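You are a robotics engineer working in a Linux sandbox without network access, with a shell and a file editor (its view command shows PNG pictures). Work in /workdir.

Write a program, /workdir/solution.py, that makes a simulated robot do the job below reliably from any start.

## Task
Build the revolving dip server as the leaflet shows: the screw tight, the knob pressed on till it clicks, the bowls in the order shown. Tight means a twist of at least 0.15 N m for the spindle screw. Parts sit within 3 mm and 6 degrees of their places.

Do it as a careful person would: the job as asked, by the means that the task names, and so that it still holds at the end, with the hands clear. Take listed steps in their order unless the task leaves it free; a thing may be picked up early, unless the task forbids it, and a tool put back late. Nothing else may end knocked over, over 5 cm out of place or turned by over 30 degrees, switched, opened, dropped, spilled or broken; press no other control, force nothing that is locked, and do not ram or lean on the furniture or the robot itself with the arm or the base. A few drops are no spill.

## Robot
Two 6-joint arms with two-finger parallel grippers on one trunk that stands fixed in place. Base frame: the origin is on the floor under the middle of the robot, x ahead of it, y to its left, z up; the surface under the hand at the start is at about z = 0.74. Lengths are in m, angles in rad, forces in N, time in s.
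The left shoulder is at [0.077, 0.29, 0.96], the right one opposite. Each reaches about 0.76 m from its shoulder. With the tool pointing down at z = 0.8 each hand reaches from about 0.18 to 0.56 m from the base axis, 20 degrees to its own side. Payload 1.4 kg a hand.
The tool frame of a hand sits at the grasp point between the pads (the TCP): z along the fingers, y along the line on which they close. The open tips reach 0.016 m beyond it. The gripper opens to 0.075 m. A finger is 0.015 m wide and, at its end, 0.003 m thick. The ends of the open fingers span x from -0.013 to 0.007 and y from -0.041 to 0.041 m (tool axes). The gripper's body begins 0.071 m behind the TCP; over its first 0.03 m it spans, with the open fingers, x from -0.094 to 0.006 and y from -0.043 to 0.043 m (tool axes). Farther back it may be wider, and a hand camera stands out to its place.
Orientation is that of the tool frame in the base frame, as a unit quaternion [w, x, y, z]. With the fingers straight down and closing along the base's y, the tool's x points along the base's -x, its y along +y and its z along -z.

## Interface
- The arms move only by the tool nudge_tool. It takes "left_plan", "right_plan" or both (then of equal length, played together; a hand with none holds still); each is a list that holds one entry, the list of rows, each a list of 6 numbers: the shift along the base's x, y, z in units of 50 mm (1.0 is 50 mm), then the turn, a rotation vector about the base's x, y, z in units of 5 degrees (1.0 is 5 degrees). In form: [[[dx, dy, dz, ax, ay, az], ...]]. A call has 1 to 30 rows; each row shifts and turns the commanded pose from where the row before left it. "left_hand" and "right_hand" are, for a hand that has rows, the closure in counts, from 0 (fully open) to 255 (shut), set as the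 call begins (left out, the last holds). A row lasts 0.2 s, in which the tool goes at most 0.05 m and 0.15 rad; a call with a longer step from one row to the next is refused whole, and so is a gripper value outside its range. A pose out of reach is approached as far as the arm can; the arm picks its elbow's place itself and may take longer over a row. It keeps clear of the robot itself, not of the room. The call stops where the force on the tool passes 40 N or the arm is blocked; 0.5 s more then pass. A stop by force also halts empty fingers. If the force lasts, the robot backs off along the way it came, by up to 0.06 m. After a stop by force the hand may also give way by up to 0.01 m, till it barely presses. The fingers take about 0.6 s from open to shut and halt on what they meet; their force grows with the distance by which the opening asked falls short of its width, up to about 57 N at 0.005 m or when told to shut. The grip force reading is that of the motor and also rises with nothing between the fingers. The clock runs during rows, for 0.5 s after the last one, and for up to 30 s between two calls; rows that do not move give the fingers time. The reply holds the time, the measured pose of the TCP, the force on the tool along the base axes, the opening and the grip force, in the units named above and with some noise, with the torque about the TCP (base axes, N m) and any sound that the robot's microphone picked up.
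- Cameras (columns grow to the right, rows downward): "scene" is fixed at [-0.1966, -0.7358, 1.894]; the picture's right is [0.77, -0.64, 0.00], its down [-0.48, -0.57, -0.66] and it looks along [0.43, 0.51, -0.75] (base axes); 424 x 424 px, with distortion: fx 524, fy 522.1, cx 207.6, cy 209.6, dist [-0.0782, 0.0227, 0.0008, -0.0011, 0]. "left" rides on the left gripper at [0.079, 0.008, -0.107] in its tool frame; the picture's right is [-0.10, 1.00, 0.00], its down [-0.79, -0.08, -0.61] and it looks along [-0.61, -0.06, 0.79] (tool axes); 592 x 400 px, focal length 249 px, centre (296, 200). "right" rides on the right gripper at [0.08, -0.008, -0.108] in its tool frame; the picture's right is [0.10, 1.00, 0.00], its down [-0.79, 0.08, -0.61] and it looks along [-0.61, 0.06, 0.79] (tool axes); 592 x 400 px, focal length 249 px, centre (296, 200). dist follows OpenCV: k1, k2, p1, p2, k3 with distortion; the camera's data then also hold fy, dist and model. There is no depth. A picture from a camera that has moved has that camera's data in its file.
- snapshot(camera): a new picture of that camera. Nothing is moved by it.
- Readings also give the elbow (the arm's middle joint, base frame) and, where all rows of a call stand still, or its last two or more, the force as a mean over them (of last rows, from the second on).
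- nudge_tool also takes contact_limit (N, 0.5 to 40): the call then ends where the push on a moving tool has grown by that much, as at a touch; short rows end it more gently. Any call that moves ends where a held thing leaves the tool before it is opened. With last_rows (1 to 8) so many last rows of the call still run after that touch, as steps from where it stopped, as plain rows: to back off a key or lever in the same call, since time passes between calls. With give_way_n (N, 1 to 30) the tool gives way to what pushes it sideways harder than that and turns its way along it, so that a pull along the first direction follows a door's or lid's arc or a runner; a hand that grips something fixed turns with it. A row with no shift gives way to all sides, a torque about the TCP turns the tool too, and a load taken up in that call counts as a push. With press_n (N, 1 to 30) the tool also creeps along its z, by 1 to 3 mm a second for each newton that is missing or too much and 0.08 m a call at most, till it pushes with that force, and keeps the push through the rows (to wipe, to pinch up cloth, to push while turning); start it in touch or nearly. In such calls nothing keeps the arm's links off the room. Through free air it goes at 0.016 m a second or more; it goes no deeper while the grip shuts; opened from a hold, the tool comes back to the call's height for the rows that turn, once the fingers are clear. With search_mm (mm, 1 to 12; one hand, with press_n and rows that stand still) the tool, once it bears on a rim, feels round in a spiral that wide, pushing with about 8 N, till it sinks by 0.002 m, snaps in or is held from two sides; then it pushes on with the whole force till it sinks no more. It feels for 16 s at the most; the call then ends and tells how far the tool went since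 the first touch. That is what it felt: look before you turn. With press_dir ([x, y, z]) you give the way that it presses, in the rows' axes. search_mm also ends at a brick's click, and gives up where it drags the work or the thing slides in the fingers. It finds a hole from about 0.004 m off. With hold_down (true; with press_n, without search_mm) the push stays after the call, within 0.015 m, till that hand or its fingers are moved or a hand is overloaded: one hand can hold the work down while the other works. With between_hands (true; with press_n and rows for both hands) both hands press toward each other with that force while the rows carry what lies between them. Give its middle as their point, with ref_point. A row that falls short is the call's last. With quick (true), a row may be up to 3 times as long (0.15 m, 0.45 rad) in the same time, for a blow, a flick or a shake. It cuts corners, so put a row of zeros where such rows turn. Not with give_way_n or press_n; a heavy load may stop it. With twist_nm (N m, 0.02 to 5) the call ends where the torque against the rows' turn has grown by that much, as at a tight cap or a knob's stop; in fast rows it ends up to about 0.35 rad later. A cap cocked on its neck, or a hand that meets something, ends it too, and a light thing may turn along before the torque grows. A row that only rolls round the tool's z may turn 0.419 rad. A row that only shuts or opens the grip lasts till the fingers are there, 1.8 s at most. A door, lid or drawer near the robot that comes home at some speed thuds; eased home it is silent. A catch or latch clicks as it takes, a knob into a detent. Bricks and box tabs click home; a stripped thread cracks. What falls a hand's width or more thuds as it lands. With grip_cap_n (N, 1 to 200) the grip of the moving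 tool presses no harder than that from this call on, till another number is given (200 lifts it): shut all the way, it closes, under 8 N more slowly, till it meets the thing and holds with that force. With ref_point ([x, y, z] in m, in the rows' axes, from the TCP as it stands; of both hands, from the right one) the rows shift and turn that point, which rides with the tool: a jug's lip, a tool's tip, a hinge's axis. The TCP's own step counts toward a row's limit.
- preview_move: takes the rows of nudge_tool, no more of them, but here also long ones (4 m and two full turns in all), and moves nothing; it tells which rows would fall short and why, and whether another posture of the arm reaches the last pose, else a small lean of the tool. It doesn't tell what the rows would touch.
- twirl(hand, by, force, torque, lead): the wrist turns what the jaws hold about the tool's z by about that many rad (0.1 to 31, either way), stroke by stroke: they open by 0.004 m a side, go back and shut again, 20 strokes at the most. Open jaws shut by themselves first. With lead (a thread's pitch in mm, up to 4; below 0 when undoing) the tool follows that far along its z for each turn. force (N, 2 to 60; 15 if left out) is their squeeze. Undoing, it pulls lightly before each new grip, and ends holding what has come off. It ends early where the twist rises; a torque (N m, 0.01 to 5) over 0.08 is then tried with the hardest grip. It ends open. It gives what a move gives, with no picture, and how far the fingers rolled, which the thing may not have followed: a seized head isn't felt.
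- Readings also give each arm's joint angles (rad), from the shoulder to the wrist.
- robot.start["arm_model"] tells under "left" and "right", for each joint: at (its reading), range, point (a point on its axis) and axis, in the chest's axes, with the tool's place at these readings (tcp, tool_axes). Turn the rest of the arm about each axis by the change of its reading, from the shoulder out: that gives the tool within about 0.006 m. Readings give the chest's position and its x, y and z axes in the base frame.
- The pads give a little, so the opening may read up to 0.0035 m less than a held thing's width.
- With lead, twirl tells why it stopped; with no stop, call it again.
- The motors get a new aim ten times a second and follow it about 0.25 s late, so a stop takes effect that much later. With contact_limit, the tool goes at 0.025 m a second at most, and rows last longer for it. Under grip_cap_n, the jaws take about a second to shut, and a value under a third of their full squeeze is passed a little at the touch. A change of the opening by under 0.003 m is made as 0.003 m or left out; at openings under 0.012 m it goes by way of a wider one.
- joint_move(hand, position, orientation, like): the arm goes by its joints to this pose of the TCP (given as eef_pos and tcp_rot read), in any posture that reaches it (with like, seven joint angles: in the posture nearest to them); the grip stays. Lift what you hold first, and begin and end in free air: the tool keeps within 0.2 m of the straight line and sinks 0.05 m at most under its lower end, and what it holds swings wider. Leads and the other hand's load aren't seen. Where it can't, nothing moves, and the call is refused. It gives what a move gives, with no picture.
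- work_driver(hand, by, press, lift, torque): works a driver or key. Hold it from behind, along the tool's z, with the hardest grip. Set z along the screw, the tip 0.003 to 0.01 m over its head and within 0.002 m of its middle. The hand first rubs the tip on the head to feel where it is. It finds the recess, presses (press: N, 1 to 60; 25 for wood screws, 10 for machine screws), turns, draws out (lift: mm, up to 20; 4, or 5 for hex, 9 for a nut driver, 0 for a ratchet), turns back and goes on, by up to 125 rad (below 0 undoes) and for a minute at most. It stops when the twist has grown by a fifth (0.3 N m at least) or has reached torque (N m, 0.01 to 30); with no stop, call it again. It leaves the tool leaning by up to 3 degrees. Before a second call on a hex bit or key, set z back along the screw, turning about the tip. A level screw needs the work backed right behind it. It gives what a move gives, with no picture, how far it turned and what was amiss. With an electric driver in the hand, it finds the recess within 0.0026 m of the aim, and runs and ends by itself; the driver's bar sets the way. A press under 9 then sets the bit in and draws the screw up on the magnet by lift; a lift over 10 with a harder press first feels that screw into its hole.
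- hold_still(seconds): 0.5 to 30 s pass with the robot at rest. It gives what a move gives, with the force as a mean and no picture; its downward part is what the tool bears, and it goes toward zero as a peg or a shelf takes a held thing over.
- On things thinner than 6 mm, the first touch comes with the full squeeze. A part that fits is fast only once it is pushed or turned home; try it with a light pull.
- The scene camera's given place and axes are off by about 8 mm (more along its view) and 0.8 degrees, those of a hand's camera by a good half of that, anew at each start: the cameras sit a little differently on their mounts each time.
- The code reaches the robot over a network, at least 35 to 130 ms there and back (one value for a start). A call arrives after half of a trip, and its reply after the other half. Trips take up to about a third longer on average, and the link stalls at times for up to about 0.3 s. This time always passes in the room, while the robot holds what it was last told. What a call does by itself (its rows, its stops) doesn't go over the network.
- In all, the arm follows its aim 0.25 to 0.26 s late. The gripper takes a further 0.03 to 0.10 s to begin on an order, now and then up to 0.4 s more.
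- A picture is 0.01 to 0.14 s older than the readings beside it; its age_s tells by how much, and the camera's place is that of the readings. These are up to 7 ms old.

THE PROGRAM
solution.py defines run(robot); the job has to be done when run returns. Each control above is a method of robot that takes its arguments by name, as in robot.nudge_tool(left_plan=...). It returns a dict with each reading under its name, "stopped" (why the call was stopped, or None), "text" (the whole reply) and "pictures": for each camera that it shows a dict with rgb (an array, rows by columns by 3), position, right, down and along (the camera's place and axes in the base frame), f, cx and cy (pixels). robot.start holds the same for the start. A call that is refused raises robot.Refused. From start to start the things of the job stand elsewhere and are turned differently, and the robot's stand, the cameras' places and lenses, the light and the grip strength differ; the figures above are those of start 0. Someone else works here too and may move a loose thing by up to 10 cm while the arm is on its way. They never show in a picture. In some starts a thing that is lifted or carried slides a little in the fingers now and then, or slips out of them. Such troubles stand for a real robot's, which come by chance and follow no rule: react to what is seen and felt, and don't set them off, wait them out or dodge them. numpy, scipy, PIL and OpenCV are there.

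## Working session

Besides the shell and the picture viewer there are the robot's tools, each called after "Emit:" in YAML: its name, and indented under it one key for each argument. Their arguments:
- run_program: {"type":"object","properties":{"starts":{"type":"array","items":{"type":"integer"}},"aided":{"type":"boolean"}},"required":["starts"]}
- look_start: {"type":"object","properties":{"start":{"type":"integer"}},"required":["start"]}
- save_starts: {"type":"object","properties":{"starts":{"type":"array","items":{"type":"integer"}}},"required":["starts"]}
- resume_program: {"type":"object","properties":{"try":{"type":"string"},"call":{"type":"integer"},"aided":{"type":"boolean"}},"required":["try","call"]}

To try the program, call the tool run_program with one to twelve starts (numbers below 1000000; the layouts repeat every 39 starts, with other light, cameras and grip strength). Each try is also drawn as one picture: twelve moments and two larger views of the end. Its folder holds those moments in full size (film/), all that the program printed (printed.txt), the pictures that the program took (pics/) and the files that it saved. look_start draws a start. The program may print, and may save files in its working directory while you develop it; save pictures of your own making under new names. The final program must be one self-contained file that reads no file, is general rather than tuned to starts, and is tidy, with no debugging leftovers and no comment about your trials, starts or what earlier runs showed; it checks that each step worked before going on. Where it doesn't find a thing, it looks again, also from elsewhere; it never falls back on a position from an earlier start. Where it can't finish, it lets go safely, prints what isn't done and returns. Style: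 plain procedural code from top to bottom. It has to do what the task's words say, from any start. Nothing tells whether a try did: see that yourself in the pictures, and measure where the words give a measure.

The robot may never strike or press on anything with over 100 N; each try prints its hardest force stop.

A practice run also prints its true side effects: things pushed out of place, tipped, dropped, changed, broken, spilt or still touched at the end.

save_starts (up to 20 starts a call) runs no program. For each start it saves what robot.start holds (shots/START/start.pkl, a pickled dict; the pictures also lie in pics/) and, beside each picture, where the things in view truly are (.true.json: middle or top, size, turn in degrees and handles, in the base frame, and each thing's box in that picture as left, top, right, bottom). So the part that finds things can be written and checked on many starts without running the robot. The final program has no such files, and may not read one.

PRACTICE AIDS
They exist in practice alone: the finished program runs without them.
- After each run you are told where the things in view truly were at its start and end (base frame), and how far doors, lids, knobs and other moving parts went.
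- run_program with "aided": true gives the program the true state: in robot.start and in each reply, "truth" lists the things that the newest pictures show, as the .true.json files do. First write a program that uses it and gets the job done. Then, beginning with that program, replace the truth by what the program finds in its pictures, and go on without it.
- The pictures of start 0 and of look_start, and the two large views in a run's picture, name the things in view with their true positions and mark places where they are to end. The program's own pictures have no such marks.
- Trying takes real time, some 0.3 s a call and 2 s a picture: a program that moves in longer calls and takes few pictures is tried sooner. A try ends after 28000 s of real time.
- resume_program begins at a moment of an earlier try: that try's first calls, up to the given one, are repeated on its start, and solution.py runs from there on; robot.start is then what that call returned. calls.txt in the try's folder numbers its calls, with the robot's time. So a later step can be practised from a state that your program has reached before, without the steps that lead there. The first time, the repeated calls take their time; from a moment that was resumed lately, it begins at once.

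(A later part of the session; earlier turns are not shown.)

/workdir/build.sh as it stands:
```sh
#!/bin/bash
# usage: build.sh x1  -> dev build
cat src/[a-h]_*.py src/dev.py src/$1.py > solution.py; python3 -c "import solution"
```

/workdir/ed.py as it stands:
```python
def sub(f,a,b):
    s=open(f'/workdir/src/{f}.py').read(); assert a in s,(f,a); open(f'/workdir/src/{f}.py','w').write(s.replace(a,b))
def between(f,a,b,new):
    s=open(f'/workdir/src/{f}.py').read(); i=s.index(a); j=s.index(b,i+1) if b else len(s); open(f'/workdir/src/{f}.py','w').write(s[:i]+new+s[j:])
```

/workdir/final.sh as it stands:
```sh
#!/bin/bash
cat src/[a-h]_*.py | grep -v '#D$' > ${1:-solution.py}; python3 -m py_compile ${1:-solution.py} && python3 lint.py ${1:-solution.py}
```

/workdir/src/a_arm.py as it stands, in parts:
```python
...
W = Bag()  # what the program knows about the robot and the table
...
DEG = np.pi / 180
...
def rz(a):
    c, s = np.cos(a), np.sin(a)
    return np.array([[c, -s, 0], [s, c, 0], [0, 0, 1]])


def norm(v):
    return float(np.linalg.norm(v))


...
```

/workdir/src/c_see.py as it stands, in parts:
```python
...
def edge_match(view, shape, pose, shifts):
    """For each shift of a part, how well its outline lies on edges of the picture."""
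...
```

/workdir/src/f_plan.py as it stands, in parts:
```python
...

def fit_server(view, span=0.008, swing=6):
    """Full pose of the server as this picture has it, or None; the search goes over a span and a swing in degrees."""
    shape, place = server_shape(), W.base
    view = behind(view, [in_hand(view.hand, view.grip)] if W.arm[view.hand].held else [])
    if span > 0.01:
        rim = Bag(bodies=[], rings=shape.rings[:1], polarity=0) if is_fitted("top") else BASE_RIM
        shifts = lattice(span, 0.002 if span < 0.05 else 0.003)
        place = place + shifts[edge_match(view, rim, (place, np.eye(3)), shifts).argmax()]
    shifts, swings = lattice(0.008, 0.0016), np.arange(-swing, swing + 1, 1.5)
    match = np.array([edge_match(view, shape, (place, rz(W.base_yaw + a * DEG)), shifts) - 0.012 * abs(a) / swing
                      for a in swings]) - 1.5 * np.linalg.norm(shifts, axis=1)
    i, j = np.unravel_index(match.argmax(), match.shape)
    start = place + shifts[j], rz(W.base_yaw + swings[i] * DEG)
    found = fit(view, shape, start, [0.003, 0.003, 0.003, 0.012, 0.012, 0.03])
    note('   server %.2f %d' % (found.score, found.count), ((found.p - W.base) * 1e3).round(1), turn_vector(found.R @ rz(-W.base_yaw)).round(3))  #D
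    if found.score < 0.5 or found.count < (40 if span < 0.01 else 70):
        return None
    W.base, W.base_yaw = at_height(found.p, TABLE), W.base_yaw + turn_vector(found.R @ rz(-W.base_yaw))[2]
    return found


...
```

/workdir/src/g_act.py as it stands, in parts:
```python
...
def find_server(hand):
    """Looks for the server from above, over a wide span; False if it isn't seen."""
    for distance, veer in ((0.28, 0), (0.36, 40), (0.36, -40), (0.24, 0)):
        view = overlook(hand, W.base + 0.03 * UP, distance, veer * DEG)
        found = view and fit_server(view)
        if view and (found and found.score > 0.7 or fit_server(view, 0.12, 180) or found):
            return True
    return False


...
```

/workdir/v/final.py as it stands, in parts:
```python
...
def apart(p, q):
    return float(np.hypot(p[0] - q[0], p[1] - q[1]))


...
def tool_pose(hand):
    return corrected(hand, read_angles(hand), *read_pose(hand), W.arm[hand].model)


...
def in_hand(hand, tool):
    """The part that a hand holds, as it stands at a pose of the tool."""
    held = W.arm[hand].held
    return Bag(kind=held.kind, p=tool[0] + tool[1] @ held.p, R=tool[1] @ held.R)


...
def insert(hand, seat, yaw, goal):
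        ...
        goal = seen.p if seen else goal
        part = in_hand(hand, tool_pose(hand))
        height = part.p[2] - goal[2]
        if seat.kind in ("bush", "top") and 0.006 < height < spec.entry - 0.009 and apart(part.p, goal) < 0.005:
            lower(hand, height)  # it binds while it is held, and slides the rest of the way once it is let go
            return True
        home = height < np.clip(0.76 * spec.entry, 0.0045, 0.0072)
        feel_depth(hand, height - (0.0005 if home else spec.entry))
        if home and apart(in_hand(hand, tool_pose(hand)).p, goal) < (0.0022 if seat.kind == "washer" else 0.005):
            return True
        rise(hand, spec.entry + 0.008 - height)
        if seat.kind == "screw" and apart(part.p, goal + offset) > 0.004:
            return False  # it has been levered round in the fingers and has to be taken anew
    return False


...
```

```bash
cd /workdir && python3 - <<'E'
from ed import *
sub('g_act','''        if view and (found and found.score > 0.7 or fit_server(view, 0.12, 180) or found):
            return True
''','''        score = found.score if found else 0.4
        if view and (score > 0.7 or fit_server(view, 0.12, 180, score + 0.1) or found):
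            return True
''')
sub('f_plan','''def fit_server(view, span=0.008, swing=6):
    """Full pose of the server as this picture has it, or None; the search goes over a span and a swing in degrees."""
''','''def fit_server(view, span=0.008, swing=6, least=0.5):
    """Full pose of the server as this picture has it, or None if it scores less than least.

    The search goes over a span and a swing in degrees; of turns that look alike, it takes the smallest.
    """
''')
sub('f_plan','''    match = np.array([edge_match(view, shape, (place, rz(W.base_yaw + a * DEG)), shifts) - 0.012 * abs(a) / swing
                      for a in swings]) - 1.5 * np.linalg.norm(shifts, axis=1)
''','''    match = np.array([edge_match(view, shape, (place, rz(W.base_yaw + a * DEG)), shifts) for a in swings])
    match -= 0.012 * np.minimum(abs(swings[:, None]) / min(swing, 45), 1) + 1.5 * np.linalg.norm(shifts, axis=1)
''')
sub('f_plan','if found.score < 0.5 or found.count <','if found.score < least or found.count <')
E
./build.sh xr2
```

```text
(no output)
```

Emit:
resume_program:
  try: "034_start1010"
  call: 1052
  aided: true

```text
start 1010: the program ran to its end; ended at 1766 s after 122 calls; force stops 0; side effects: none; picture: runs/038_start1010/film.png
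truly, at the start (base frame, m): server base middle [0.595, -0.044, 0.772], turned 86.0 degrees; ball glide middle [0.431, 0.347, 0.759], turned -78.0 degrees; ball glide middle [0.424, 0.31, 0.759], turned -89.0 degrees; ball glide middle [0.442, 0.259, 0.759], turned 121.0 degrees; ball glide middle [0.426, 0.195, 0.759], turned -89.0 degrees; ball glide middle [0.443, 0.116, 0.759], turned -36.0 degrees; ball glide middle [0.482, 0.136, 0.759], turned -89.0 degrees; spindle bush middle [0.506, -0.467, 0.772], turned 168.0 degrees; server top middle [0.601, 0.261, 0.765], turned -89.0 degrees; stepped washer middle [0.405, -0.319, 0.759], turned -89.0 degrees; walnut dip bowl middle [0.571, -0.351, 0.764], turned -89.0 degrees; cherry dip bowl middle [0.689, -0.469, 0.764], turned -175.0 degrees; purpleheart dip bowl middle [0.599, -0.259, 0.764], turned -174.0 degrees; oak dip bowl middle [0.588, -0.472, 0.764], turned 156.0 degrees; padauk dip bowl middle [0.656, -0.349, 0.764], turned -89.0 degrees; spindle screw middle [0.461, -0.272, 0.754], turned 131.0 degrees
truly, at the end (base frame, m): server base middle [0.443, -0.004, 0.772], turned 46.0 degrees; server top middle [0.444, -0.004, 0.791], turned -134.0 degrees; walnut dip bowl middle [0.479, 0.069, 0.796], turned 32.0 degrees; cherry dip bowl middle [0.386, 0.052, 0.796], turned -114.0 degrees; purpleheart dip bowl middle [0.374, -0.041, 0.796], turned -133.0 degrees; oak dip bowl middle [0.457, -0.082, 0.796], turned 170.0 degrees; padauk dip bowl middle [0.523, -0.014, 0.796], turned -58.0 degrees; dome knob middle [0.444, -0.004, 0.815], turned 12.0 degrees; blue tee hex key middle [0.484, -0.398, 0.797], turned -89.0 degrees; second server parts board middle [0.531, -0.347, 0.764], turned -89.0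 degrees; first server parts board middle [0.563, 0.255, 0.744], turned -89.0 degrees
The dip server is built.
```

```bash
cd /workdir && grep -v "approach" runs/038_start1010/notes.txt | cut -c1-200 | sed -n 12,60p; cat src/d_cal.py
```

```text
[1058]    server 0.67 305 [-0.2  2.8 -0.2] [-0.003  0.008  0.004]
[1058]    sits 0.87 67 1.00 [0.4 1.7 2.6] [0.096 0.018 0.002]
[1061]    server 0.66 301 [-1.6 -2.8 -0. ] [ 0.019 -0.002 -0.008]
[1061]    sits 0.95 110 1.00 [-0.3  1.1  0.6] [ 0.067  0.013 -0.003]
[1061] EMPTY [('bowl', ([0.025, 0.076, 0.042]))]
[1061] ===== 0 bowl t=1604 mem 126 cpu 2
[1061] SEARCH bowl
[1064]    server 0.64 276 [2.7 2.3 0.2] [0.004 0.001 0.011]
[1064]    server 0.63 272 [ 0.1 -0.   0.3] [ 0.002 -0.001  0.   ]
[1119] wood walnut [ 0.0964  0.2042 -0.8924] [0.4737 0.0669 0.7842]
[1119] stock [('bowl', ([0.474, 0.067, 0.784]), '')]
[1119] ===== 1 listed t=1680 mem 300 cpu 6
[1119] move bowl left 1.2 [0.474 0.067 0.784] [-30.  15. -30.  15.   0.] None
[1125]    refind 0.54 65 [ 3.5  0.1 -1.6] [   1. -123.]
[1125]    refind bowl err [-2.8 -2.3 -1.4] tilt 10 1 z [0.778, 0.82]
[1131]    shut left [475.   69.  812.3] F [-1.1, -0.2, 1.5] w 0.0525 gf 15.9000
[1131]    grasp [-1.3 -0.9 -2.8]
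[1135]    held 0.52 62 [-0.6  0.9  2.1] [0.014 0.033 0.003]
[1135]    lifted bowl err [-2.8 -2.5 -0.1] tilt 6 4 z [0.803, 0.84]
[1139]    held 0.71 85 [-0.6  0.7  0.8] [ 0.06   0.021 -0.001]
[1139]    server 0.46 162 [ 0.3 -2.  -1.4] [-0.004 -0.003  0.008]
[1139]    server 0.43 154 [ 0.2 -2.1 -1.6] [-0.007 -0.003  0.012]
[1142]    server 0.75 235 [-1.5 -2.   0.1] [ 0.005 -0.002  0.023]
[1146]    held 0.72 85 [-0.4  0.8  0.2] [ 0.005  0.004 -0.001]
[1146]    server 0.61 214 [ 0.8  1.  -0.2] [0.01  0.007 0.   ]
[1151]    held 0.69 82 [-1.8  2.7  2.2] [0.003 0.015 0.001]
[1151]    server 0.63 191 [ 2.  -0.3  0. ] [ 0.015 -0.008  0.005]
[1151]    hover bowl err [-4.9 -0.5  2.5] tilt 2 2 z [0.789, 0.821] believed [-4.7  3.4  9.7] true [-2.   3.   7.1]
[1156]    held 0.68 81 [ 1.  -3.1 -1.7] [-0.001 -0.014 -0.001]
[1156]    server 0.39 119 [-0.3 -1.7 -0.3] [ 0.007 -0.003 -0.034]
[1156]    server 0.64 190 [-0.9 -1.4 -0.1] [ 0.011 -0.006 -0.003]
[1156]    hover bowl err [-4.1 -3.1  1.4] tilt 3 2 z [0.789, 0.822] believed [-0.1 -0.9  9. ] true [ 0.9 -0.1  7.6]
[1161]    held 0.67 80 [ 0.7  0.4 -0.1] [-0.002 -0.001 -0.   ]
[1161]    server 0.61 186 [0.8 1.7 0.5] [ 0.015 -0.01   0.002]
[1161]    hover bowl err [-2.3 -2.2  1.3] tilt 3 3 z [0.792, 0.825] believed [-0.7 -0.5 11. ] true [-0.7  1.   9.7]
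[1163]    lowered left [473.1  67.2 808.6] F [-0.6, -0.1, 0.8] w 0.0525 gf 15.8000
[1165]    held 0.70 62 [ 0.4 -0.7 -0.5] [-0.005  0.007  0.001]
[1165]    server 0.64 180 [ 0.4 -1.6 -0.1] [ 0.008 -0.002 -0.003]
[1165]    lowered bowl err [-1.6 -2.4 -0.1] tilt 2 2 z [0.78, 0.813] believed [ 0.9 -0.4 -0.1] true [-0.4  0.6 -0. ]
[1170]    server 0.58 199 [-0.5  0.1  0.5] [ 0.005  0.002 -0.   ]
[1170]    sits 0.91 126 1.00 [ 1.3 -0.4 -0.7] [-0.003 -0.004 -0.001]
[1170]    released bowl err [-2.6 -3.4  0.9] tilt 0 2 z [0.781, 0.811]
[1173]    server 0.72 316 [-2.  -0.7  0. ] [ 0.001 -0.003 -0.005]
[1173]    sits 0.73 48 1.00 [ 0.4  0.6 -0.1] [0.003 0.003 0.   ]
[1173]    server 0.72 309 [-0.1  0.2 -0.1] [ 0.004 -0.     0.001]
[1173]    sits 0.76 41 0.80 [-0.2 -0.4 -0.8] [ 0.028 -0.007 -0.001]
[1173]    server 0.65 251 [-0.3  0.1 -0.1] [ 0.005  0.    -0.003]
[1173]    sits 0.96 136 0.97 [ 0.5 -0.8 -0.8] [-0.006  0.002  0.001]
[1173]    server 0.71 272 [-0.1  0.1 -0.3] [0.01  0.009 0.   ]


# ---------------------------------------------------------------- calibration on the server base

BASE_FACE, SPINDLE_TOP = 0.021, 0.064
POCKETS = [0.070 * heading(k * np.pi / 3) for k in range(6)]
BASE_RIM = Bag(bodies=[[(0.1, 0.0), (0.1, BASE_FACE)]], rings=[], polarity=1)
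BASE_POCKETS = Bag(bodies=[], rings=[(p[0], p[1], 0.0112, BASE_FACE, 1, False) for p in POCKETS], polarity=1)
BASE = Bag(bodies=BASE_RIM.bodies, rings=BASE_POCKETS.rings + [(0, 0, 0.0068, SPINDLE_TOP, -1, False)], polarity=1)

# an arm's errors in mrad and mm: six joint offsets, four sags, the camera's mount (six), the stand's shift and lean
MODEL_MEAN = np.array([0, 8, 0, 0, 0, 0, 4, 5, 9, 6, 0, 0, 0, 0, 0, 0, 0, 0, 0, -1, -12]) / 1000
MODEL_DOUBT = np.array([15, 20, 20, 60, 25, 35, 7, 7, 9, 6, 4, 3, 4.5, 5, 5, 5, 15, 4, 5, 5, 8]) / 1000
MOUNT = slice(10, 16)


def calibrate_mount(hand, view):
    """Finds how the camera sits on the hand from the outline of the open fingers."""
    points, tangents = [], []
    for side in (-1, 1):
        corners = (FINGER + [0, view.width / 2, 0]) * [1, side, 1]
        for a, b, count in zip(corners, corners[1:], (16, 6, 5, 2, 14, 14)):
            points += [a + (b - a) * (i + 0.5) / count for i in range(count)]
            tangents += [side * 1e-4 * unit(b - a)] * count
    points, tangents = np.array(points), np.array(tangents)

    def seen(x):
        eye = view.mount[0] + x[:3], turn(x[3:]) @ view.mount[1]
        uv = project(view, points, eye)
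        t = project(view, points + tangents, eye) - uv
        return uv, np.c_[t[:, 1], -t[:, 0]] / np.linalg.norm(t, axis=1)[:, None]

    shifts = lattice(0.012, 0.001, np.arange(-0.012, 0.0121, 0.002))
    uv, normal = project(view, points - shifts[:, None], view.mount), seen(np.zeros(6))[1]
    light = cv2.GaussianBlur(np.log(view.soft.sum(2) + 0.1), (0, 0), 1.1)
    contrast = np.clip(sample(light, uv + normal) - sample(light, uv - normal), -0.25, 0.25)
    x = np.r_[shifts[contrast.sum(1).argmax()], 0, 0, 0]
    for reach in (4, 3, 2, 2):
        uv, normal = seen(x)
        offset, strength = find_edges(view.image, uv, normal, np.ones(len(uv)), reach)
        goal, weight = uv + offset[:, None] * normal, np.clip(strength / 0.1, 0, 1) / 0.4
        result = least_squares(lambda x: np.r_[((seen(x)[0] - goal) * normal).sum(1) * weight, x / MODEL_DOUBT[MOUNT]],
                               x, loss="soft_l1", x_scale=1e-3)
        x = result.x
    if np.mean((abs(offset) < 0.7) & (strength > 0.04)) < 0.7:
        return False
    arm = W.arm[hand]
    arm.mount, arm.mount_weight = x, np.linalg.cholesky(result.jac.T @ result.jac).T
    arm.model[MOUNT] = x
    develop(view)
    return True


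def spot_base(view):
    """Rough place of the dark round base in a picture, or None."""
    xs, ys = np.arange(0.1, 0.85, 0.004), np.arange(-0.4, 0.5, 0.004)
    rgb, seen = plan_view(view, xs, ys, TABLE + BASE_FACE)
    if seen.sum() < 500:
        return None
    light = rgb.sum(2)
    brown = (light < 0.68 * np.percentile(light[seen], 80)) & (rgb[..., 0] > 1.1 * rgb[..., 1]) & seen
    core, collar = disc(22), disc(33, 28)
    match = average(brown, core) / (average(seen, core) + 0.1) - average(brown, collar) / (average(seen, collar) + 0.1)
    i, j = np.unravel_index(np.argmax(match), match.shape)
    return np.array([xs[i], ys[j], TABLE]) if match[i, j] > 0.55 else None


def fit_base(view, p, span=0.03):
    """Full pose of the empty base as this picture has it, or None."""
    shifts = lattice(span, 0.002, span * np.array([-0.7, -0.35, 0, 0.35, 0.7]))
    p = p + shifts[edge_match(view, BASE_RIM, (p, np.eye(3)), shifts).argmax()]
    rim = fit(view, BASE_RIM, (p, np.eye(3)), [0.02] * 3 + [span, span, 1e-3], (8, 6, 4, 3))
    shifts, yaws = lattice(0.006, 0.0015), np.arange(0, 60, 2) * DEG
    match = np.array([edge_match(view, BASE_POCKETS, (rim.p, rim.R @ rz(a)), shifts) for a in yaws])
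    i, j = np.unravel_index(match.argmax(), match.shape)
    found = fit(view, BASE, (rim.p + shifts[j] / 2, rim.R @ rz(yaws[i])), [0.02] * 3 + [0.1] * 3, (6, 4, 3, 2, 2, 1.5))
    return found if found.score > 0.6 and found.count > 130 else None


def update_models():
    """Fits both arms' errors and the base's place to all sightings of the base and of landmarks."""
    def misfit(x):
        models, out = {"left": x[:21], "right": x[21:42]}, []
        for view, p, R in W.sightings:
            eye = place_camera(view, models[view.hand])
            yaw = np.arctan2(*(eye[1] @ R)[1::-1, 0])
            out += [(eye[0] + eye[1] @ p - [x[42], x[43], TABLE]) / 0.001,
                    turn_vector(eye[1] @ R @ rz(wrap(yaw - x[44], np.pi / 3) - yaw)) / 0.004]
        views = {id(view): view for mark in W.landmarks for view, _, _ in mark}
        eyes = {key: place_camera(view, models[view.hand]) for key, view in views.items()}
        for mark in W.landmarks:
            rays = [(eyes[id(view)][0], eyes[id(view)][1] @ ray, z) for view, ray, z in mark]
            hits = np.array([p + d * (z - p[2]) / d[2] for p, d, z in rays])[:, :2]
            out.append((hits - hits.mean(0)).ravel() / 0.0015)
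        for hand, model in models.items():
            out += [np.delete((model - MODEL_MEAN) / MODEL_DOUBT, MOUNT),
                    W.arm[hand].mount_weight @ (model[MOUNT] - W.arm[hand].mount)]
        return np.concatenate(out)

    start = np.r_[W.arm["left"].model, W.arm["right"].model, W.base[:2], W.base_yaw]
    x = least_squares(misfit, start, x_scale=0.01, max_nfev=10, loss="soft_l1", f_scale=3).x
    W.arm["left"].model, W.arm["right"].model = x[:21], x[21:42]
    W.base, W.base_yaw = at_height(x[42:44], TABLE), x[44]


def add_sighting(view, found):
    p, R = view.eye
    W.sightings.append((view, R.T @ (found.p - p), R.T @ found.R))
    update_models()


def viewpoint(target, distance, yaw, tilt):
    """Tool pose that shows a point in the clear part of the picture, above the fingers."""
    R = attitude(yaw, tilt)
    return target - R @ (distance * np.array([-0.35, 0, 0.937]) + CAMERA), R


def overlook(hand, target, distance, veer=0.0, least_tilt=0.0):
    """Takes a picture of a point from as steeply above as the arm can, high over all things."""
    for back in (0, 0.03, -0.03, 0.06, -0.06, 0.1, 0.15, 0.2):
        aim = target - back * heading(bearing(hand, target))
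        for tilt in np.arange(least_tilt, 36 * DEG, 5 * DEG):
            p, R = viewpoint(aim, distance, bearing(hand, target) + veer, tilt)
            p[2] = max(p[2], 0.89)
            if slack(hand, p, R) > 0 and p[0] > 0.17 and p[0] - 0.1 * R[0, 2] + 0.08 * R[0, 0] > 0.12:
                return look(hand) if travel(hand, p, R) else None
    return None


def find_base():
    """Begins the calibration afresh: looks about with each hand in turn till the base is seen whole."""
    W.sightings, W.landmarks = [], []
    for arm in W.arm.values():
        arm.model = MODEL_MEAN.copy()
        arm.model[MOUNT] = arm.mount
    for x, y in ((0.46, 0.05), (0.58, 0.05), (0.36, 0.05), (0.5, 0.2), (0.5, -0.1)):
        for hand in SIDE:
            target = np.array([x, y, TABLE])
            for _ in range(2):
                view = overlook(hand, target, 0.3)
                target = spot_base(view) if view else None
                found = fit_base(view, target) if target is not None else None
                if found:
                    W.base, W.base_yaw = found.p, np.arctan2(found.R[1, 0], found.R[0, 0])
                    add_sighting(view, found)
                    return hand
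                if target is None:
                    break
    raise Unfinished("the server base was not found")


def calibrate_arm(hand, stations):
    """Looks at the base from several sides to learn where the hand truly is; False if it saw too little."""
    good = 0
    for distance, veer, tilt in stations:
        view = overlook(hand, W.base + 0.02 * UP, distance, veer * DEG, tilt * DEG)
        if view is None:
            continue
        known = sum(s[0].hand == hand for s in W.sightings) > 1
        guess = W.base if known else spot_base(view)
        found = fit_base(view, guess, 0.016 if known else 0.03) if guess is not None else None
        if found:
            add_sighting(view, found)
            good += 1
    return good > 2


def begin(robot):
    """Parks both hands and calibrates their cameras."""
    W.robot, W.reply, W.heard = robot, robot.start, []
    W.ground, W.loose, W.fitted, W.searches, W.stale = None, [], [], 0, False
    W.barred, W.empty = [], []  # stances that have failed, and places where a part was sought in vain
    W.arm = {hand: Bag(command=read_pose(hand), model=MODEL_MEAN.copy(), lag=LAG, held=None, parked=False,
                       mount=np.zeros(6), mount_weight=np.diag(1 / MODEL_DOUBT[MOUNT])) for hand in SIDE}
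    for hand in SIDE:
        W.reply = robot.joint_move(hand=hand, position=robot.start[hand + "_eef_pos"],
                                   orientation=robot.start[hand + "_tcp_rot"], like=robot.start[hand + "_joint angles"])
    for hand in SIDE:
        park(hand)
    for hand in SIDE:
        for x in (0.42, 0.5, 0.36):
            view = overlook(hand, np.array([x, 0.3 * SIDE[hand], TABLE]), 0.3)
            if view and calibrate_mount(hand, view):
                break
        else:
            raise Unfinished(f"the {hand} fingers were not made out")
```

```bash
cd /workdir && python3 - <<'E'
from ed import *
sub('g_act','''        if home and apart(in_hand(hand, tool_pose(hand)).p, goal) < (0.0022 if seat.kind == "washer" else 0.005):
''','''        leeway = {"washer": 0.0022, "bowl": 0.003 if height > 0.0025 else 0.005}.get(seat.kind, 0.005)
        if home and apart(in_hand(hand, tool_pose(hand)).p, goal) < leeway:
''')
E
./final.sh v/final.py; ./build.sh xf; cat rep.py
```

```text
unused top []
attrs never read []
2008 lines; over 130: [] over 120: 0
import sys,glob,re,os
for r in sorted((r for a in sys.argv[1:] for r in glob.glob('/workdir/runs/'+a)),key=lambda r:(r.split('_')[0],int(r.split('start')[1]))):
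    if not os.path.exists(r+'/notes.txt'): print(r,'no notes'); continue
    N=open(r+'/notes.txt').read().split('\n'); ev=[]; kind=''; low=0
    for n in N:
        m=re.match(r'\[(\d+)\] *(.*)',n)
        if not m: 
            if 'Error' in n: ev.append(n[:100])
            continue
        c,t=m.groups()
        if t.startswith('move'):
            kind=t.split()[1]; low=0
            if not t.endswith('None'): ev.append(c+':stage '+kind)
        if re.match('lowered (?!left|right)',t):
            low+=1
            if low>1: ev.append(c+':retry '+kind)
        if re.match('SLIPPED|NOT |NO WAY|EMPTY|MISSED|SEARCH|dragged',t) or 'NONE' in t: ev.append(c+':'+re.sub(r'\s+',' ',t)[:46])
        if t.startswith('!') and not re.search('torque grew|heard: snap|left the tool',t): ev.append(c+':'+re.sub(r'stopped in row|None|\(.*? hand\)|hand out of reach, approached as far as the arm can|the arm would|\s+(?=\s)','',t)[:70])
    st=[n.split() for n in N if '] stroke' in n]
    P=open(r+'/printed.txt').read().strip().split('\n')[-1][:70]
    print(os.path.basename(r),'|',P,'|',N[-2].split()[0],'%.0fs'%float(N[-2].split()[-1]),'strokes',[s[2] for s in st[-4:]],st[-1][3] if st else '','snap' if any('heard: snap' in n for n in N) else '')
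    if ev: print('    ','; '.join(ev[:int(os.environ.get('N',14))]),'...' if len(ev)>int(os.environ.get('N',14)) else '')
```

Emit:
run_program:
  starts: [76,1041,1043,1048,1052,1055,1058]
  aided: true

```text
start 76: the program ran to its end; ended at 1535 s after 1051 calls; force stops 0; side effects: none; picture: runs/039_start76/film.png
truly, at the start (base frame, m): server base middle [0.592, 0.047, 0.772], turned 98.0 degrees; ball glide middle [0.393, 0.432, 0.759], turned -77.0 degrees; ball glide middle [0.405, 0.376, 0.759], turned -77.0 degrees; ball glide middle [0.418, 0.32, 0.759], turned -77.0 degrees; ball glide middle [0.425, 0.273, 0.759], turned -126.0 degrees; ball glide middle [0.443, 0.208, 0.759], turned -77.0 degrees; ball glide middle [0.497, 0.217, 0.759], turned -77.0 degrees; spindle bush middle [0.52, -0.154, 0.772], turned -168.0 degrees; server top middle [0.588, 0.363, 0.765], turned -77.0 degrees; stepped washer middle [0.401, -0.266, 0.759], turned -88.0 degrees; walnut dip bowl middle [0.566, -0.229, 0.764], turned 138.0 degrees; cherry dip bowl middle [0.659, -0.398, 0.764], turned 80.0 degrees; purpleheart dip bowl middle [0.649, -0.202, 0.764], turned -88.0 degrees; oak dip bowl middle [0.575, -0.395, 0.764], turned -83.0 degrees; padauk dip bowl middle [0.654, -0.314, 0.764], turned 146.0 degrees; spindle screw middle [0.498, -0.231, 0.754], turned 103.0 degrees
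truly, at the end (base frame, m): server base middle [0.427, 0.048, 0.772], turned 122.0 degrees; server top middle [0.428, 0.048, 0.791], turned -102.0 degrees; cherry dip bowl middle [0.346, 0.063, 0.8], turned 168.0 degrees; purpleheart dip bowl middle [0.388, -0.02, 0.796], turned -62.0 degrees; oak dip bowl middle [0.481, -0.011, 0.796], turned -54.0 degrees; padauk dip bowl middle [0.502, 0.081, 0.796], turned -134.0 degrees; blue tee hex key middle [0.481, -0.343, 0.797], turned -88.0 degrees; second server parts board middle [0.527, -0.291, 0.764], turned -88.0 degrees; first server parts board middle [0.552, 0.35, 0.744], turned -77.0 degrees
The dip server is built.

start 1041: the program ran to its end; ended at 1331 s after 887 calls; force stops 0; side effects: none; picture: runs/039_start1041/film.png
truly, at the start (base frame, m): server base middle [0.47, 0.109, 0.772], turned -10.0 degrees; ball glide middle [0.436, 0.323, 0.759], turned -39.0 degrees; ball glide middle [0.609, 0.234, 0.751], turned -1.0 degrees; ball glide middle [0.386, 0.518, 0.759], turned 142.0 degrees; ball glide middle [0.509, 0.316, 0.759], turned 16.0 degrees; ball glide middle [0.504, 0.261, 0.759], turned -161.0 degrees; ball glide middle [0.383, 0.289, 0.759], turned -84.0 degrees; spindle bush middle [0.323, -0.085, 0.772], turned -149.0 degrees; server top middle [0.576, 0.511, 0.765], turned 35.0 degrees; stepped washer middle [0.355, -0.16, 0.759], turned -90.0 degrees; walnut dip bowl middle [0.502, -0.214, 0.764], turned -40.0 degrees; cherry dip bowl middle [0.605, -0.285, 0.764], turned -90.0 degrees; purpleheart dip bowl middle [0.61, -0.089, 0.764], turned -172.0 degrees; oak dip bowl middle [0.401, -0.071, 0.764], turned -146.0 degrees; padauk dip bowl middle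 [0.605, -0.195, 0.764], turned -90.0 degrees; spindle screw middle [0.426, -0.159, 0.754], turned 68.0 degrees
truly, at the end (base frame, m): server base middle [0.39, 0.082, 0.772], turned 7.0 degrees; spindle bush middle [0.391, 0.082, 0.784], turned -119.0 degrees; server top middle [0.391, 0.082, 0.802], turned -7.0 degrees; stepped washer middle [0.355, -0.16, 0.759], turned -90.0 degrees; walnut dip bowl middle [0.502, -0.214, 0.764], turned -40.0 degrees; cherry dip bowl middle [0.605, -0.285, 0.764], turned -90.0 degrees; purpleheart dip bowl middle [0.61, -0.089, 0.764], turned -172.0 degrees; oak dip bowl middle [0.401, -0.071, 0.764], turned -146.0 degrees; padauk dip bowl middle [0.605, -0.195, 0.764], turned -90.0 degrees; spindle screw middle [0.426, -0.159, 0.754], turned 68.0 degrees; dome knob middle [0.483, -0.099, 0.77], turned -17.0 degrees; blue tee hex key middle [0.432, -0.24, 0.797], turned -90.0 degrees; first server parts board middle [0.527, 0.399, 0.744], turned -92.0 degrees; second server parts board middle [0.48, -0.19, 0.764], turned -90.0 degrees
Not done: the top could not be fitted. Still to be fitted: top, washer, screw, knob, bowl.

start 1043: the program ran to its end; ended at 1787 s after 1202 calls; force stops 0; side effects: none; picture: runs/039_start1043/film.png
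truly, at the start (base frame, m): server base middle [0.553, 0.048, 0.772], turned -95.0 degrees; ball glide middle [0.528, 0.229, 0.759], turned -172.0 degrees; ball glide middle [0.414, 0.427, 0.759], turned -6.0 degrees; ball glide middle [0.396, 0.355, 0.759], turned -91.0 degrees; ball glide middle [0.676, 0.262, 0.759], turned -146.0 degrees; ball glide middle [0.381, 0.254, 0.759], turned -91.0 degrees; ball glide middle [0.457, 0.216, 0.759], turned -124.0 degrees; spindle bush middle [0.446, -0.106, 0.772], turned 26.0 degrees; server top middle [0.606, 0.452, 0.765], turned 122.0 degrees; stepped washer middle [0.405, -0.21, 0.759], turned -90.0 degrees; walnut dip bowl middle [0.475, -0.179, 0.764], turned -158.0 degrees; cherry dip bowl middle [0.393, -0.35, 0.764], turned 166.0 degrees; purpleheart dip bowl middle [0.473, -0.374, 0.764], turned 15.0 degrees; oak dip bowl middle [0.57, -0.335, 0.764], turned -90.0 degrees; padauk dip bowl middle [0.644, -0.326, 0.764], turned -5.0 degrees; spindle screw middle [0.437, -0.28, 0.754], turned 97.0 degrees
truly, at the end (base frame, m): server base middle [0.422, 0.048, 0.772], turned -68.0 degrees; server top middle [0.423, 0.048, 0.791], turned 78.0 degrees; walnut dip bowl middle [0.462, 0.117, 0.799], turned -147.0 degrees; cherry dip bowl middle [0.369, 0.107, 0.796], turned -150.0 degrees; purpleheart dip bowl middle [0.35, 0.015, 0.796], turned 89.0 degrees; oak dip bowl middle [0.432, -0.032, 0.796], turned -76.0 degrees; padauk dip bowl middle [0.501, 0.031, 0.796], turned -5.0 degrees; dome knob middle [0.423, 0.048, 0.815], turned -60.0 degrees; blue tee hex key middle [0.482, -0.29, 0.797], turned -90.0 degrees; first server parts board middle [0.534, 0.352, 0.744], turned -91.0 degrees; second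 server parts board middle [0.53, -0.24, 0.764], turned -90.0 degrees
The dip server is built.

start 1048: the program ran to its end; ended at 1412 s after 916 calls; force stops 0; side effects: none; picture: runs/039_start1048/film.png
truly, at the start (base frame, m): server base middle [0.589, -0.037, 0.772], turned 73.0 degrees; ball glide middle [0.411, 0.37, 0.759], turned 88.0 degrees; ball glide middle [0.373, 0.323, 0.759], turned 44.0 degrees; ball glide middle [0.392, 0.25, 0.759], turned -90.0 degrees; ball glide middle [0.392, 0.192, 0.759], turned -90.0 degrees; ball glide middle [0.5, 0.136, 0.759], turned 170.0 degrees; ball glide middle [0.568, 0.128, 0.759], turned 101.0 degrees; spindle bush middle [0.445, -0.239, 0.772], turned -120.0 degrees; server top middle [0.603, 0.334, 0.765], turned -15.0 degrees; stepped washer middle [0.405, -0.31, 0.759], turned -90.0 degrees; walnut dip bowl middle [0.57, -0.345, 0.764], turned -90.0 degrees; cherry dip bowl middle [0.655, -0.435, 0.764], turned -90.0 degrees; purpleheart dip bowl middle [0.672, -0.21, 0.764], turned -113.0 degrees; oak dip bowl middle [0.559, -0.476, 0.764], turned -105.0 degrees; padauk dip bowl middle [0.655, -0.345, 0.764], turned -90.0 degrees; spindle screw middle [0.427, -0.423, 0.754], turned -94.0 degrees
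truly, at the end (base frame, m): server base middle [0.425, 0.0, 0.772], turned 55.0 degrees; server top middle [0.425, 0.001, 0.791], turned -61.0 degrees; stepped washer middle [0.425, 0.0, 0.81], turned -46.0 degrees; walnut dip bowl middle [0.458, 0.073, 0.796], turned -28.0 degrees; cherry dip bowl middle [0.367, 0.055, 0.796], turned -60.0 degrees; purpleheart dip bowl middle [0.355, -0.038, 0.796], turned -85.0 degrees; oak dip bowl middle [0.44, -0.078, 0.796], turned -80.0 degrees; padauk dip bowl middle [0.504, -0.01, 0.796], turned -61.0 degrees; spindle screw middle [0.425, 0.0, 0.809], turned 9.0 degrees; dome knob middle [0.425, 0.001, 0.815], turned -124.0 degrees; blue tee hex key middle [0.482, -0.39, 0.797], turned -90.0 degrees; second server parts board middle [0.53, -0.34, 0.764], turned -90.0 degrees; first server parts board middle [0.53, 0.25, 0.744], turned -90.0 degrees
The dip server is built.

start 1052: the program ran to its end; ended at 1349 s after 908 calls; force stops 0; side effects: none; picture: runs/039_start1052/film.png
truly, at the start (base frame, m): server base middle [0.496, 0.103, 0.772], turned -173.0 degrees; ball glide middle [0.375, 0.538, 0.759], turned 19.0 degrees; ball glide middle [0.511, 0.273, 0.759], turned -173.0 degrees; ball glide middle [0.392, 0.4, 0.759], turned -90.0 degrees; ball glide middle [0.392, 0.342, 0.759], turned -90.0 degrees; ball glide middle [0.392, 0.285, 0.759], turned -90.0 degrees; ball glide middle [0.604, 0.283, 0.759], turned 120.0 degrees; spindle bush middle [0.38, -0.101, 0.772], turned -155.0 degrees; server top middle [0.584, 0.478, 0.765], turned -140.0 degrees; stepped washer middle [0.405, -0.16, 0.759], turned -90.0 degrees; walnut dip bowl middle [0.582, -0.124, 0.764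], turned 163.0 degrees; cherry dip bowl middle [0.655, -0.285, 0.764], turned -90.0 degrees; purpleheart dip bowl middle [0.683, -0.095, 0.764], turned -62.0 degrees; oak dip bowl middle [0.403, -0.283, 0.764], turned -103.0 degrees; padauk dip bowl middle [0.655, -0.195, 0.764], turned -90.0 degrees; spindle screw middle [0.499, -0.128, 0.754], turned 33.0 degrees
truly, at the end (base frame, m): server base middle [0.429, 0.055, 0.772], turned -170.0 degrees; server top middle [0.429, 0.056, 0.791], turned 177.0 degrees; stepped washer middle [0.429, 0.056, 0.81], turned -83.0 degrees; walnut dip bowl middle [0.433, 0.137, 0.796], turned -167.0 degrees; cherry dip bowl middle [0.354, 0.086, 0.796], turned -46.0 degrees; purpleheart dip bowl middle [0.379, -0.005, 0.796], turned -31.0 degrees; oak dip bowl middle [0.472, -0.01, 0.796], turned -58.0 degrees; spindle screw middle [0.429, 0.055, 0.809], turned -41.0 degrees; dome knob middle [0.429, 0.056, 0.815], turned 61.0 degrees; blue tee hex key middle [0.482, -0.24, 0.797], turned -90.0 degrees; first server parts board middle [0.53, 0.4, 0.744], turned -90.0 degrees; second server parts board middle [0.53, -0.19, 0.764], turned -90.0 degrees
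The dip server is built.

start 1055: the program ran to its end; ended at 1383 s after 916 calls; force stops 0; side effects: none; picture: runs/039_start1055/film.png
truly, at the start (base frame, m): server base middle [0.535, 0.047, 0.772], turned 87.0 degrees; ball glide middle [0.359, 0.47, 0.759], turned -55.0 degrees; ball glide middle [0.328, 0.372, 0.759], turned 96.0 degrees; ball glide middle [0.401, 0.389, 0.759], turned 6.0 degrees; ball glide middle [0.356, 0.282, 0.759], turned -82.0 degrees; ball glide middle [0.394, 0.284, 0.759], turned 28.0 degrees; ball glide middle [0.419, 0.23, 0.759], turned -82.0 degrees; spindle bush middle [0.328, -0.346, 0.772], turned 176.0 degrees; server top middle [0.57, 0.342, 0.765], turned 95.0 degrees; stepped washer middle [0.355, -0.21, 0.759], turned -90.0 degrees; walnut dip bowl middle [0.52, -0.245, 0.764], turned -90.0 degrees; cherry dip bowl middle [0.616, -0.363, 0.764], turned -79.0 degrees; purpleheart dip bowl middle [0.599, -0.137, 0.764], turned -54.0 degrees; oak dip bowl middle [0.52, -0.335, 0.764], turned -90.0 degrees; padauk dip bowl middle [0.605, -0.245, 0.764], turned -90.0 degrees; spindle screw middle [0.458, -0.19, 0.754], turned -165.0 degrees
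truly, at the end (base frame, m): server base middle [0.41, 0.051, 0.772], turned 122.0 degrees; server top middle [0.41, 0.052, 0.791], turned 63.0 degrees; stepped washer middle [0.411, 0.052, 0.81], turned -97.0 degrees; walnut dip bowl middle [0.467, 0.109, 0.796], turned 45.0 degrees; cherry dip bowl middle [0.374, 0.123, 0.796], turned 0.0 degrees; purpleheart dip bowl middle [0.331, 0.04, 0.796], turned -26.0 degrees; oak dip bowl middle [0.398, -0.027, 0.796], turned -63.0 degrees; padauk dip bowl middle [0.482, 0.016, 0.796], turned -61.0 degrees; spindle screw middle [0.41, 0.051, 0.809], turned -174.0 degrees; dome knob middle [0.41, 0.052, 0.815], turned 143.0 degrees; blue tee hex key middle [0.432, -0.29, 0.797], turned -90.0 degrees; first server parts board middle [0.484, 0.359, 0.744], turned -82.0 degrees; second server parts board middle [0.48, -0.24, 0.764], turned -90.0 degrees
The dip server is built.

start 1058: the program ran to its end; ended at 1357 s after 871 calls; force stops 0; side effects: none; picture: runs/039_start1058/film.png
truly, at the start (base frame, m): server base middle [0.516, 0.112, 0.772], turned -26.0 degrees; ball glide middle [0.493, 0.32, 0.759], turned -5.0 degrees; ball glide middle [0.626, 0.359, 0.759], turned 165.0 degrees; ball glide middle [0.397, 0.334, 0.759], turned -65.0 degrees; ball glide middle [0.542, 0.333, 0.759], turned 69.0 degrees; ball glide middle [0.457, 0.325, 0.759], turned -88.0 degrees; ball glide middle [0.471, 0.276, 0.759], turned 170.0 degrees; spindle bush middle [0.349, -0.276, 0.772], turned 76.0 degrees; server top middle [0.482, 0.478, 0.765], turned 90.0 degrees; stepped washer middle [0.365, -0.162, 0.759], turned -88.0 degrees; walnut dip bowl middle [0.426, -0.116, 0.764],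 turned 178.0 degrees; cherry dip bowl middle [0.626, -0.262, 0.764], turned 95.0 degrees; purpleheart dip bowl middle [0.543, -0.298, 0.764], turned 177.0 degrees; oak dip bowl middle [0.461, -0.319, 0.764], turned -88.0 degrees; padauk dip bowl middle [0.585, -0.19, 0.764], turned 91.0 degrees; spindle screw middle [0.369, -0.124, 0.754], turned -178.0 degrees
truly, at the end (base frame, m): server base middle [0.412, 0.05, 0.772], turned -22.0 degrees; server top middle [0.413, 0.05, 0.791], turned 31.0 degrees; walnut dip bowl middle [0.491, 0.068, 0.796], turned -167.0 degrees; cherry dip bowl middle [0.42, 0.131, 0.796], turned 124.0 degrees; purpleheart dip bowl middle [0.339, 0.083, 0.796], turned -139.0 degrees; oak dip bowl middle [0.361, -0.009, 0.796], turned 16.0 degrees; padauk dip bowl middle [0.453, -0.018, 0.796], turned 136.0 degrees; dome knob middle [0.413, 0.05, 0.815], turned -73.0 degrees; blue tee hex key middle [0.445, -0.239, 0.797], turned -88.0 degrees; first server parts board middle [0.48, 0.4, 0.744], turned -90.0 degrees; second server parts board middle [0.491, -0.187, 0.764], turned -88.0 degrees
The dip server is built.
```

```bash
cd /workdir; N=60 python3 rep.py '039*'; cat L.sh
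```

```text
039_start76 | The dip server is built. | [1051] 93s strokes ['75', '76', '78', '79'] 7.12 snap
     121:dragged [0.4139 0.0449 0.74 ] [0.4161 0.0456 0; 427:retry washer; 432:stage screw; 489:retry screw; 498:retry screw; 511:SLIPPED screw [0.4121 0.0487 0.8166]; 786:SLIPPED bowl [ 0.6248 -0.2727 0.7913]; 789:SEARCH bowl; 991:retry bowl 
039_start1041 | Not done: the top could not be fitted. Still to be fitted: top, washer | [887] 217s strokes []  
     117:dragged [0.3836 0.0783 0.74 ] [0.3869 0.0789 0; 281:stage glide; 307:stage glide; 441:EMPTY [('top', ([0. , 0. , 0.035]))]; 441:SEARCH top 
039_start1043 | The dip server is built. | [1202] 173s strokes ['23', '33', '34', '25'] 4.69 snap
     117:dragged [0.4182 0.0484 0.74 ] [0.4199 0.0447 0; 346:retry bush; 361:retry bush; 422:SLIPPED washer [ 0.3956 -0.2081 0.8223]; 425:SEARCH washer; 519:retry washer; 529:stage screw; 539:stage screw; 549:refind screw NONE; 549:SEARCH screw; 607:stage screw; 631:stage screw; 685:retry screw; 694:retry screw; 703:retry screw; 717:retry screw; 1083:retry bowl; 1097:EMPTY [('bowl', ([0.025, 0.076, 0.042]))]; 1097:SEARCH bowl 
039_start1048 | The dip server is built. | [916] 87s strokes ['174', '26', '31', '28'] 6.05 snap
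     117:dragged [0.4298 0.0021 0.74 ] [0.4323 0.0034 0; 446:stage screw 
039_start1052 | The dip server is built. | [908] 104s strokes ['174', '174', '87', '22'] 5.64 snap
     116:dragged [0.4106 0.0572 0.74 ] [0.4098 0.0597 0; 310:NOT IN glide; 390:retry bush; 467:stage screw; 472:stage screw; 499:stage screw 
039_start1055 | The dip server is built. | [916] 109s strokes ['33', '34', '34', '36'] 6.19 snap
     118:dragged [0.4126 0.0566 0.74 ] [0.415 0.0488 0.; 213:SLIPPED glide [0.3787 0.115 0.7832]; 431:stage screw; 436:stage screw; 441:stage screw 
039_start1058 | The dip server is built. | [871] 98s strokes ['174', '97', '58', '9'] 5.81 snap
     117:dragged [0.4139 0.0503 0.74 ] [0.4146 0.0523 0; 427:stage screw 
#!/bin/bash
awk -F'[][]' -v a=$2 -v b=$3 '$2>=a && $2<=b' /workdir/runs/$1/notes.txt | grep -v "${X:-approach \[\|  server\|  held\|spare\|wood\|stock}" | cut -c1-${C:-165}
```

```bash
cd /workdir && for s in 76 1043; do echo == $s; awk '/move bowl/{f=1} f' runs/039_start$s/notes.txt | grep -E "move|lowered bowl|sits|released|EMPTY|lifted" | cut -c1-170; done
```

```text
== 76
[772] move bowl right 7.3 [ 0.638 -0.315  0.749] [-30.  35.  45.  35.   0.] None
[785]    lifted bowl err [-14.6  -1.4   1.8] tilt 2 2 z [0.766, 0.798]
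[847] move bowl right 6.5 [ 0.627 -0.312  0.749] [-30.  35.  45.  35.   0.] None
[862]    lifted bowl err [-14.6  -0.8   2.1] tilt 2 3 z [0.764, 0.797]
[873]    lowered bowl err [-16.1   0.8  -1.2] tilt 0 1 z [0.781, 0.811] believed [ 0.9  0.1 -0.4] true [ 0.7 -0.2  0.7]
[878]    sits 0.81 98 1.00 [ 1.1  1.2 -0.7] [-0.    -0.001  0.002]
[878]    released bowl err [-16.1   0.8  -1.2] tilt 0 1 z [0.781, 0.811]
[878] move bowl right 2.3 [ 0.558 -0.396  0.748] [15. 20. 45. 20.  0.] None
[891]    lifted bowl err [-15.6  -1.8   2.7] tilt 1 2 z [0.767, 0.799]
[904]    lowered bowl err [-16.2   0.5  -0.9] tilt 0 0 z [0.781, 0.811] believed [-0.1  0.6 -0.4] true [-0.7  0.4  0.5]
[909]    sits 0.89 129 1.00 [-0.   0.5 -0.6] [-0.003  0.003  0.006]
[909]    released bowl err [-16.2   0.5  -0.9] tilt 0 0 z [0.781, 0.811]
[909] move bowl right 6.4 [ 0.633 -0.202  0.748] [15. 35. 45. 35.  0.] None
[922]    lifted bowl err [-14.6  -0.3   1.2] tilt 1 2 z [0.766, 0.798]
[936]    lowered bowl err [-15.    1.6  -2.2] tilt 1 1 z [0.781, 0.811] believed [ 0.6  0.5 -0.2] true [-0.   1.5  2. ]
[941]    sits 0.88 122 0.82 [ 0.7  1.3 -0.4] [-0.001 -0.002  0.001]
[941]    released bowl err [-15.    1.6  -2.2] tilt 0 1 z [0.781, 0.811]
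[941] move bowl right 7.9 [ 0.643 -0.399  0.75 ] [-30.  35.  60.  35.   0.] None
[954]    lifted bowl err [-14.4  -2.8   2.3] tilt 2 3 z [0.76, 0.792]
[966]    lowered bowl err [-15.3   0.9  -2.1] tilt 1 1 z [0.781, 0.812] believed [ 5.9  1.5 -2.8] true [-2.   0.9 -0.8]
[991]    lowered bowl err [-15.4   1.8  -2.2] tilt 0 1 z [0.787, 0.817] believed [2.5 0.4 0.9] true [-6.3 -2.3  3.1]
[996]    sits 0.37 49 0.97 [-0.7  1.6 -0.4] [-0.022  0.079  0.012]
[996]    released bowl err [-18.4  -0.2  -0.2] tilt 13 1 z [0.777, 0.823]
[999]    sits 0.57 91 0.68 [-2.5 -0.  -4. ] [-0.077  0.058  0.004]
[1002]    sits 0.33 31 0.82 [-1.9 -2.1  3.4] [-0.021  0.041  0.001]
[1005]    sits 0.80 45 1.00 [-1.7 -1.2  0.9] [ 0.01  -0.019  0.003]
[1005] move bowl right 4.6 [ 0.549 -0.232  0.748] [15. 30. 60. 30.  0.] None
[1018]    lifted bowl err [-14.5  -0.7   0.6] tilt 1 1 z [0.77, 0.801]
[1036]    lowered bowl err [-17.3   1.2  -0.8] tilt 0 1 z [0.781, 0.811] believed [ 0.2  1.2 -0.5] true [0.5 0.2 0.3]
[1041]    sits 0.91 128 1.00 [ 1.8  2.2 -1.1] [ 0.002  0.004 -0.002]
[1041]    released bowl err [-17.3   1.2  -0.8] tilt 0 1 z [0.781, 0.811]
[1044]    sits 0.58 92 0.71 [-2.2  0.5 -3.9] [-0.063  0.05   0.   ]
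[1044]    sits 0.94 59 1.00 [-0.7  0.8 -0.6] [-0.011 -0.006  0.   ]
[1047]    sits 0.97 129 1.00 [ 1.6 -0.   0.6] [-0.001 -0.009 -0.001]
[1047]    sits 0.95 74 1.00 [-0.7 -0.1 -0.7] [ 0.01  -0.001 -0.001]
[1047]    sits 0.96 134 1.00 [ 0.5  0.8 -0.6] [-0.001 -0.006 -0.002]
[1047]    sits 0.40 38 0.83 [-2.1 -1.9  3. ] [0.002 0.037 0.   ]
[1050]    sits 0.84 47 1.00 [-1.4 -1.1  1.1] [ 0.01  -0.012  0.004]
== 1043
[917] move bowl right 8.6 [ 0.643 -0.325  0.748] [15. 35. 15. 35.  0.] None
[930]    lifted bowl err [0.3 2.6 0.7] tilt 2 2 z [0.769, 0.8]
[942]    lowered bowl err [-2.5  2.9 -0.1] tilt 0 1 z [0.781, 0.811] believed [-0.  -1.  -1.1] true [-0.4 -0.8 -1. ]
[947]    sits 0.74 96 1.00 [ 1.1  0.1 -1.3] [-0.002 -0.    -0.001]
[947]    released bowl err [-2.5  2.9 -0.1] tilt 0 1 z [0.781, 0.811]
[947] move bowl right 2.3 [ 0.568 -0.335  0.748] [15. 20. 30. 20.  0.] None
[961]    lifted bowl err [-1.5  1.7  0.6] tilt 2 3 z [0.769, 0.801]
[973]    lowered bowl err [-3.4  2.5 -0.4] tilt 0 1 z [0.781, 0.811] believed [ 0.1 -0.4  0.4] true [0.2 0.4 0.8]
[978]    sits 0.81 111 0.97 [ 0.8 -0.  -0.6] [-0.007  0.001  0.003]
[978]    released bowl err [-3.4  2.5 -0.4] tilt 0 1 z [0.781, 0.811]
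[978] move bowl right 1.0 [ 0.469 -0.375  0.748] [-60.   0.  15.   0.   0.] None
[991]    lifted bowl err [-1.9  0.7 -0. ] tilt 2 2 z [0.772, 0.804]
[1003]    lowered bowl err [-3.6  2.2 -1.5] tilt 0 0 z [0.781, 0.811] believed [ 0.4  1.  -1.3] true [0.5 1.8 0.3]
[1008]    sits 0.94 152 1.00 [-0.1  0.7 -1. ] [-0.003  0.016  0.008]
[1008]    released bowl err [-3.6  2.2 -1.5] tilt 0 0 z [0.781, 0.811]
[1008] move bowl right 2.4 [ 0.389 -0.351  0.748] [-15.  20.  30.  20.   0.] None
[1021]    lifted bowl err [-0.8 -0.4 -0.6] tilt 1 2 z [0.77, 0.801]
[1033]    lowered bowl err [-4.4  2.7 -0.1] tilt 1 0 z [0.781, 0.811] believed [-0.8  0.5 -0.8] true [-0.8  1.5 -0.7]
[1038]    sits 0.88 120 1.00 [-0.7  0.6 -1.4] [-0.015  0.001  0.004]
[1038]    released bowl err [-4.4  2.7 -0.1] tilt 0 0 z [0.781, 0.811]
[1038] move bowl right 6.7 [ 0.471 -0.178  0.748] [15. 35. 30. 35.  0.] None
[1053]    lifted bowl err [ 0.1  2.5 -0.8] tilt 1 2 z [0.771, 0.803]
[1071]    lowered bowl err [-2.2  4.4 -0.9] tilt 2 2 z [0.786, 0.818] believed [2.2 3.6 4.5] true [0.8 2.1 5.3]
[1083]    lowered bowl err [-0.9  5.3 -2.2] tilt 6 3 z [0.782, 0.82] believed [-0.3 -0.4  1.9] true [-2.3 -2.1  4.2]
[1088]    sits 0.30 34 0.90 [-1.4  0.7  0.2] [ 0.021  0.051 -0.002]
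[1088]    released bowl err [-2.9  4.3 -1.2] tilt 12 3 z [0.778, 0.822]
[1091]    sits 0.39 40 0.92 [-1.   1.5  3.8] [ 0.001  0.014 -0.002]
[1094]    sits 0.43 39 1.00 [-1.6  0.4  1.5] [-0.     0.035  0.001]
[1097]    sits 0.38 46 0.95 [0.4 0.9 0.3] [0.022 0.022 0.004]
[1097] EMPTY [('bowl', ([0.025, 0.076, 0.042]))]
[1155] move bowl left 0.1 [0.453 0.12  0.786] [-30.   5. -30.   5.   0.] None
[1168]    lifted bowl err [-3.6  5.3  1.1] tilt 14 2 z [0.796, 0.842]
[1184]    lowered bowl err [-3.4  4.5 -0.4] tilt 11 0 z [0.778, 0.82] believed [-1.   1.8  4. ] true [ 1.  -0.9  4.3]
[1189]    sits 0.77 125 0.91 [-1.7 -1.   2.6] [-0.058  0.098 -0.009]
[1189]    released bowl err [-3.4  4.5 -0.4] tilt 10 0 z [0.779, 0.819]
[1192]    sits 0.77 118 0.94 [-1.1 -0.5  1.9] [-0.025  0.068 -0.001]
[1195]    sits 0.71 45 0.81 [1.  0.5 0.2] [-0.001  0.03  -0.001]
[1198]    sits 0.99 82 1.00 [-0.3 -0.5 -1. ] [-0.001  0.003  0.001]
[1198]    sits 0.94 62 0.78 [ 0.3 -0.2 -0. ] [ 0.004  0.007 -0.007]
[1198]    sits 0.96 156 0.95 [-0.1  0.4  0.1] [ 0.006  0.002 -0.002]
[1198]    sits 0.93 91 1.00 [-0.8  0.1 -0.1] [-0.004 -0.016  0.001]
[1198]    sits 0.71 109 0.89 [-1.  -0.4  1.6] [-0.026  0.05   0.   ]
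[1201]    sits 0.67 40 0.88 [0.5 0.9 1.2] [-0.011  0.023 -0.003]
```

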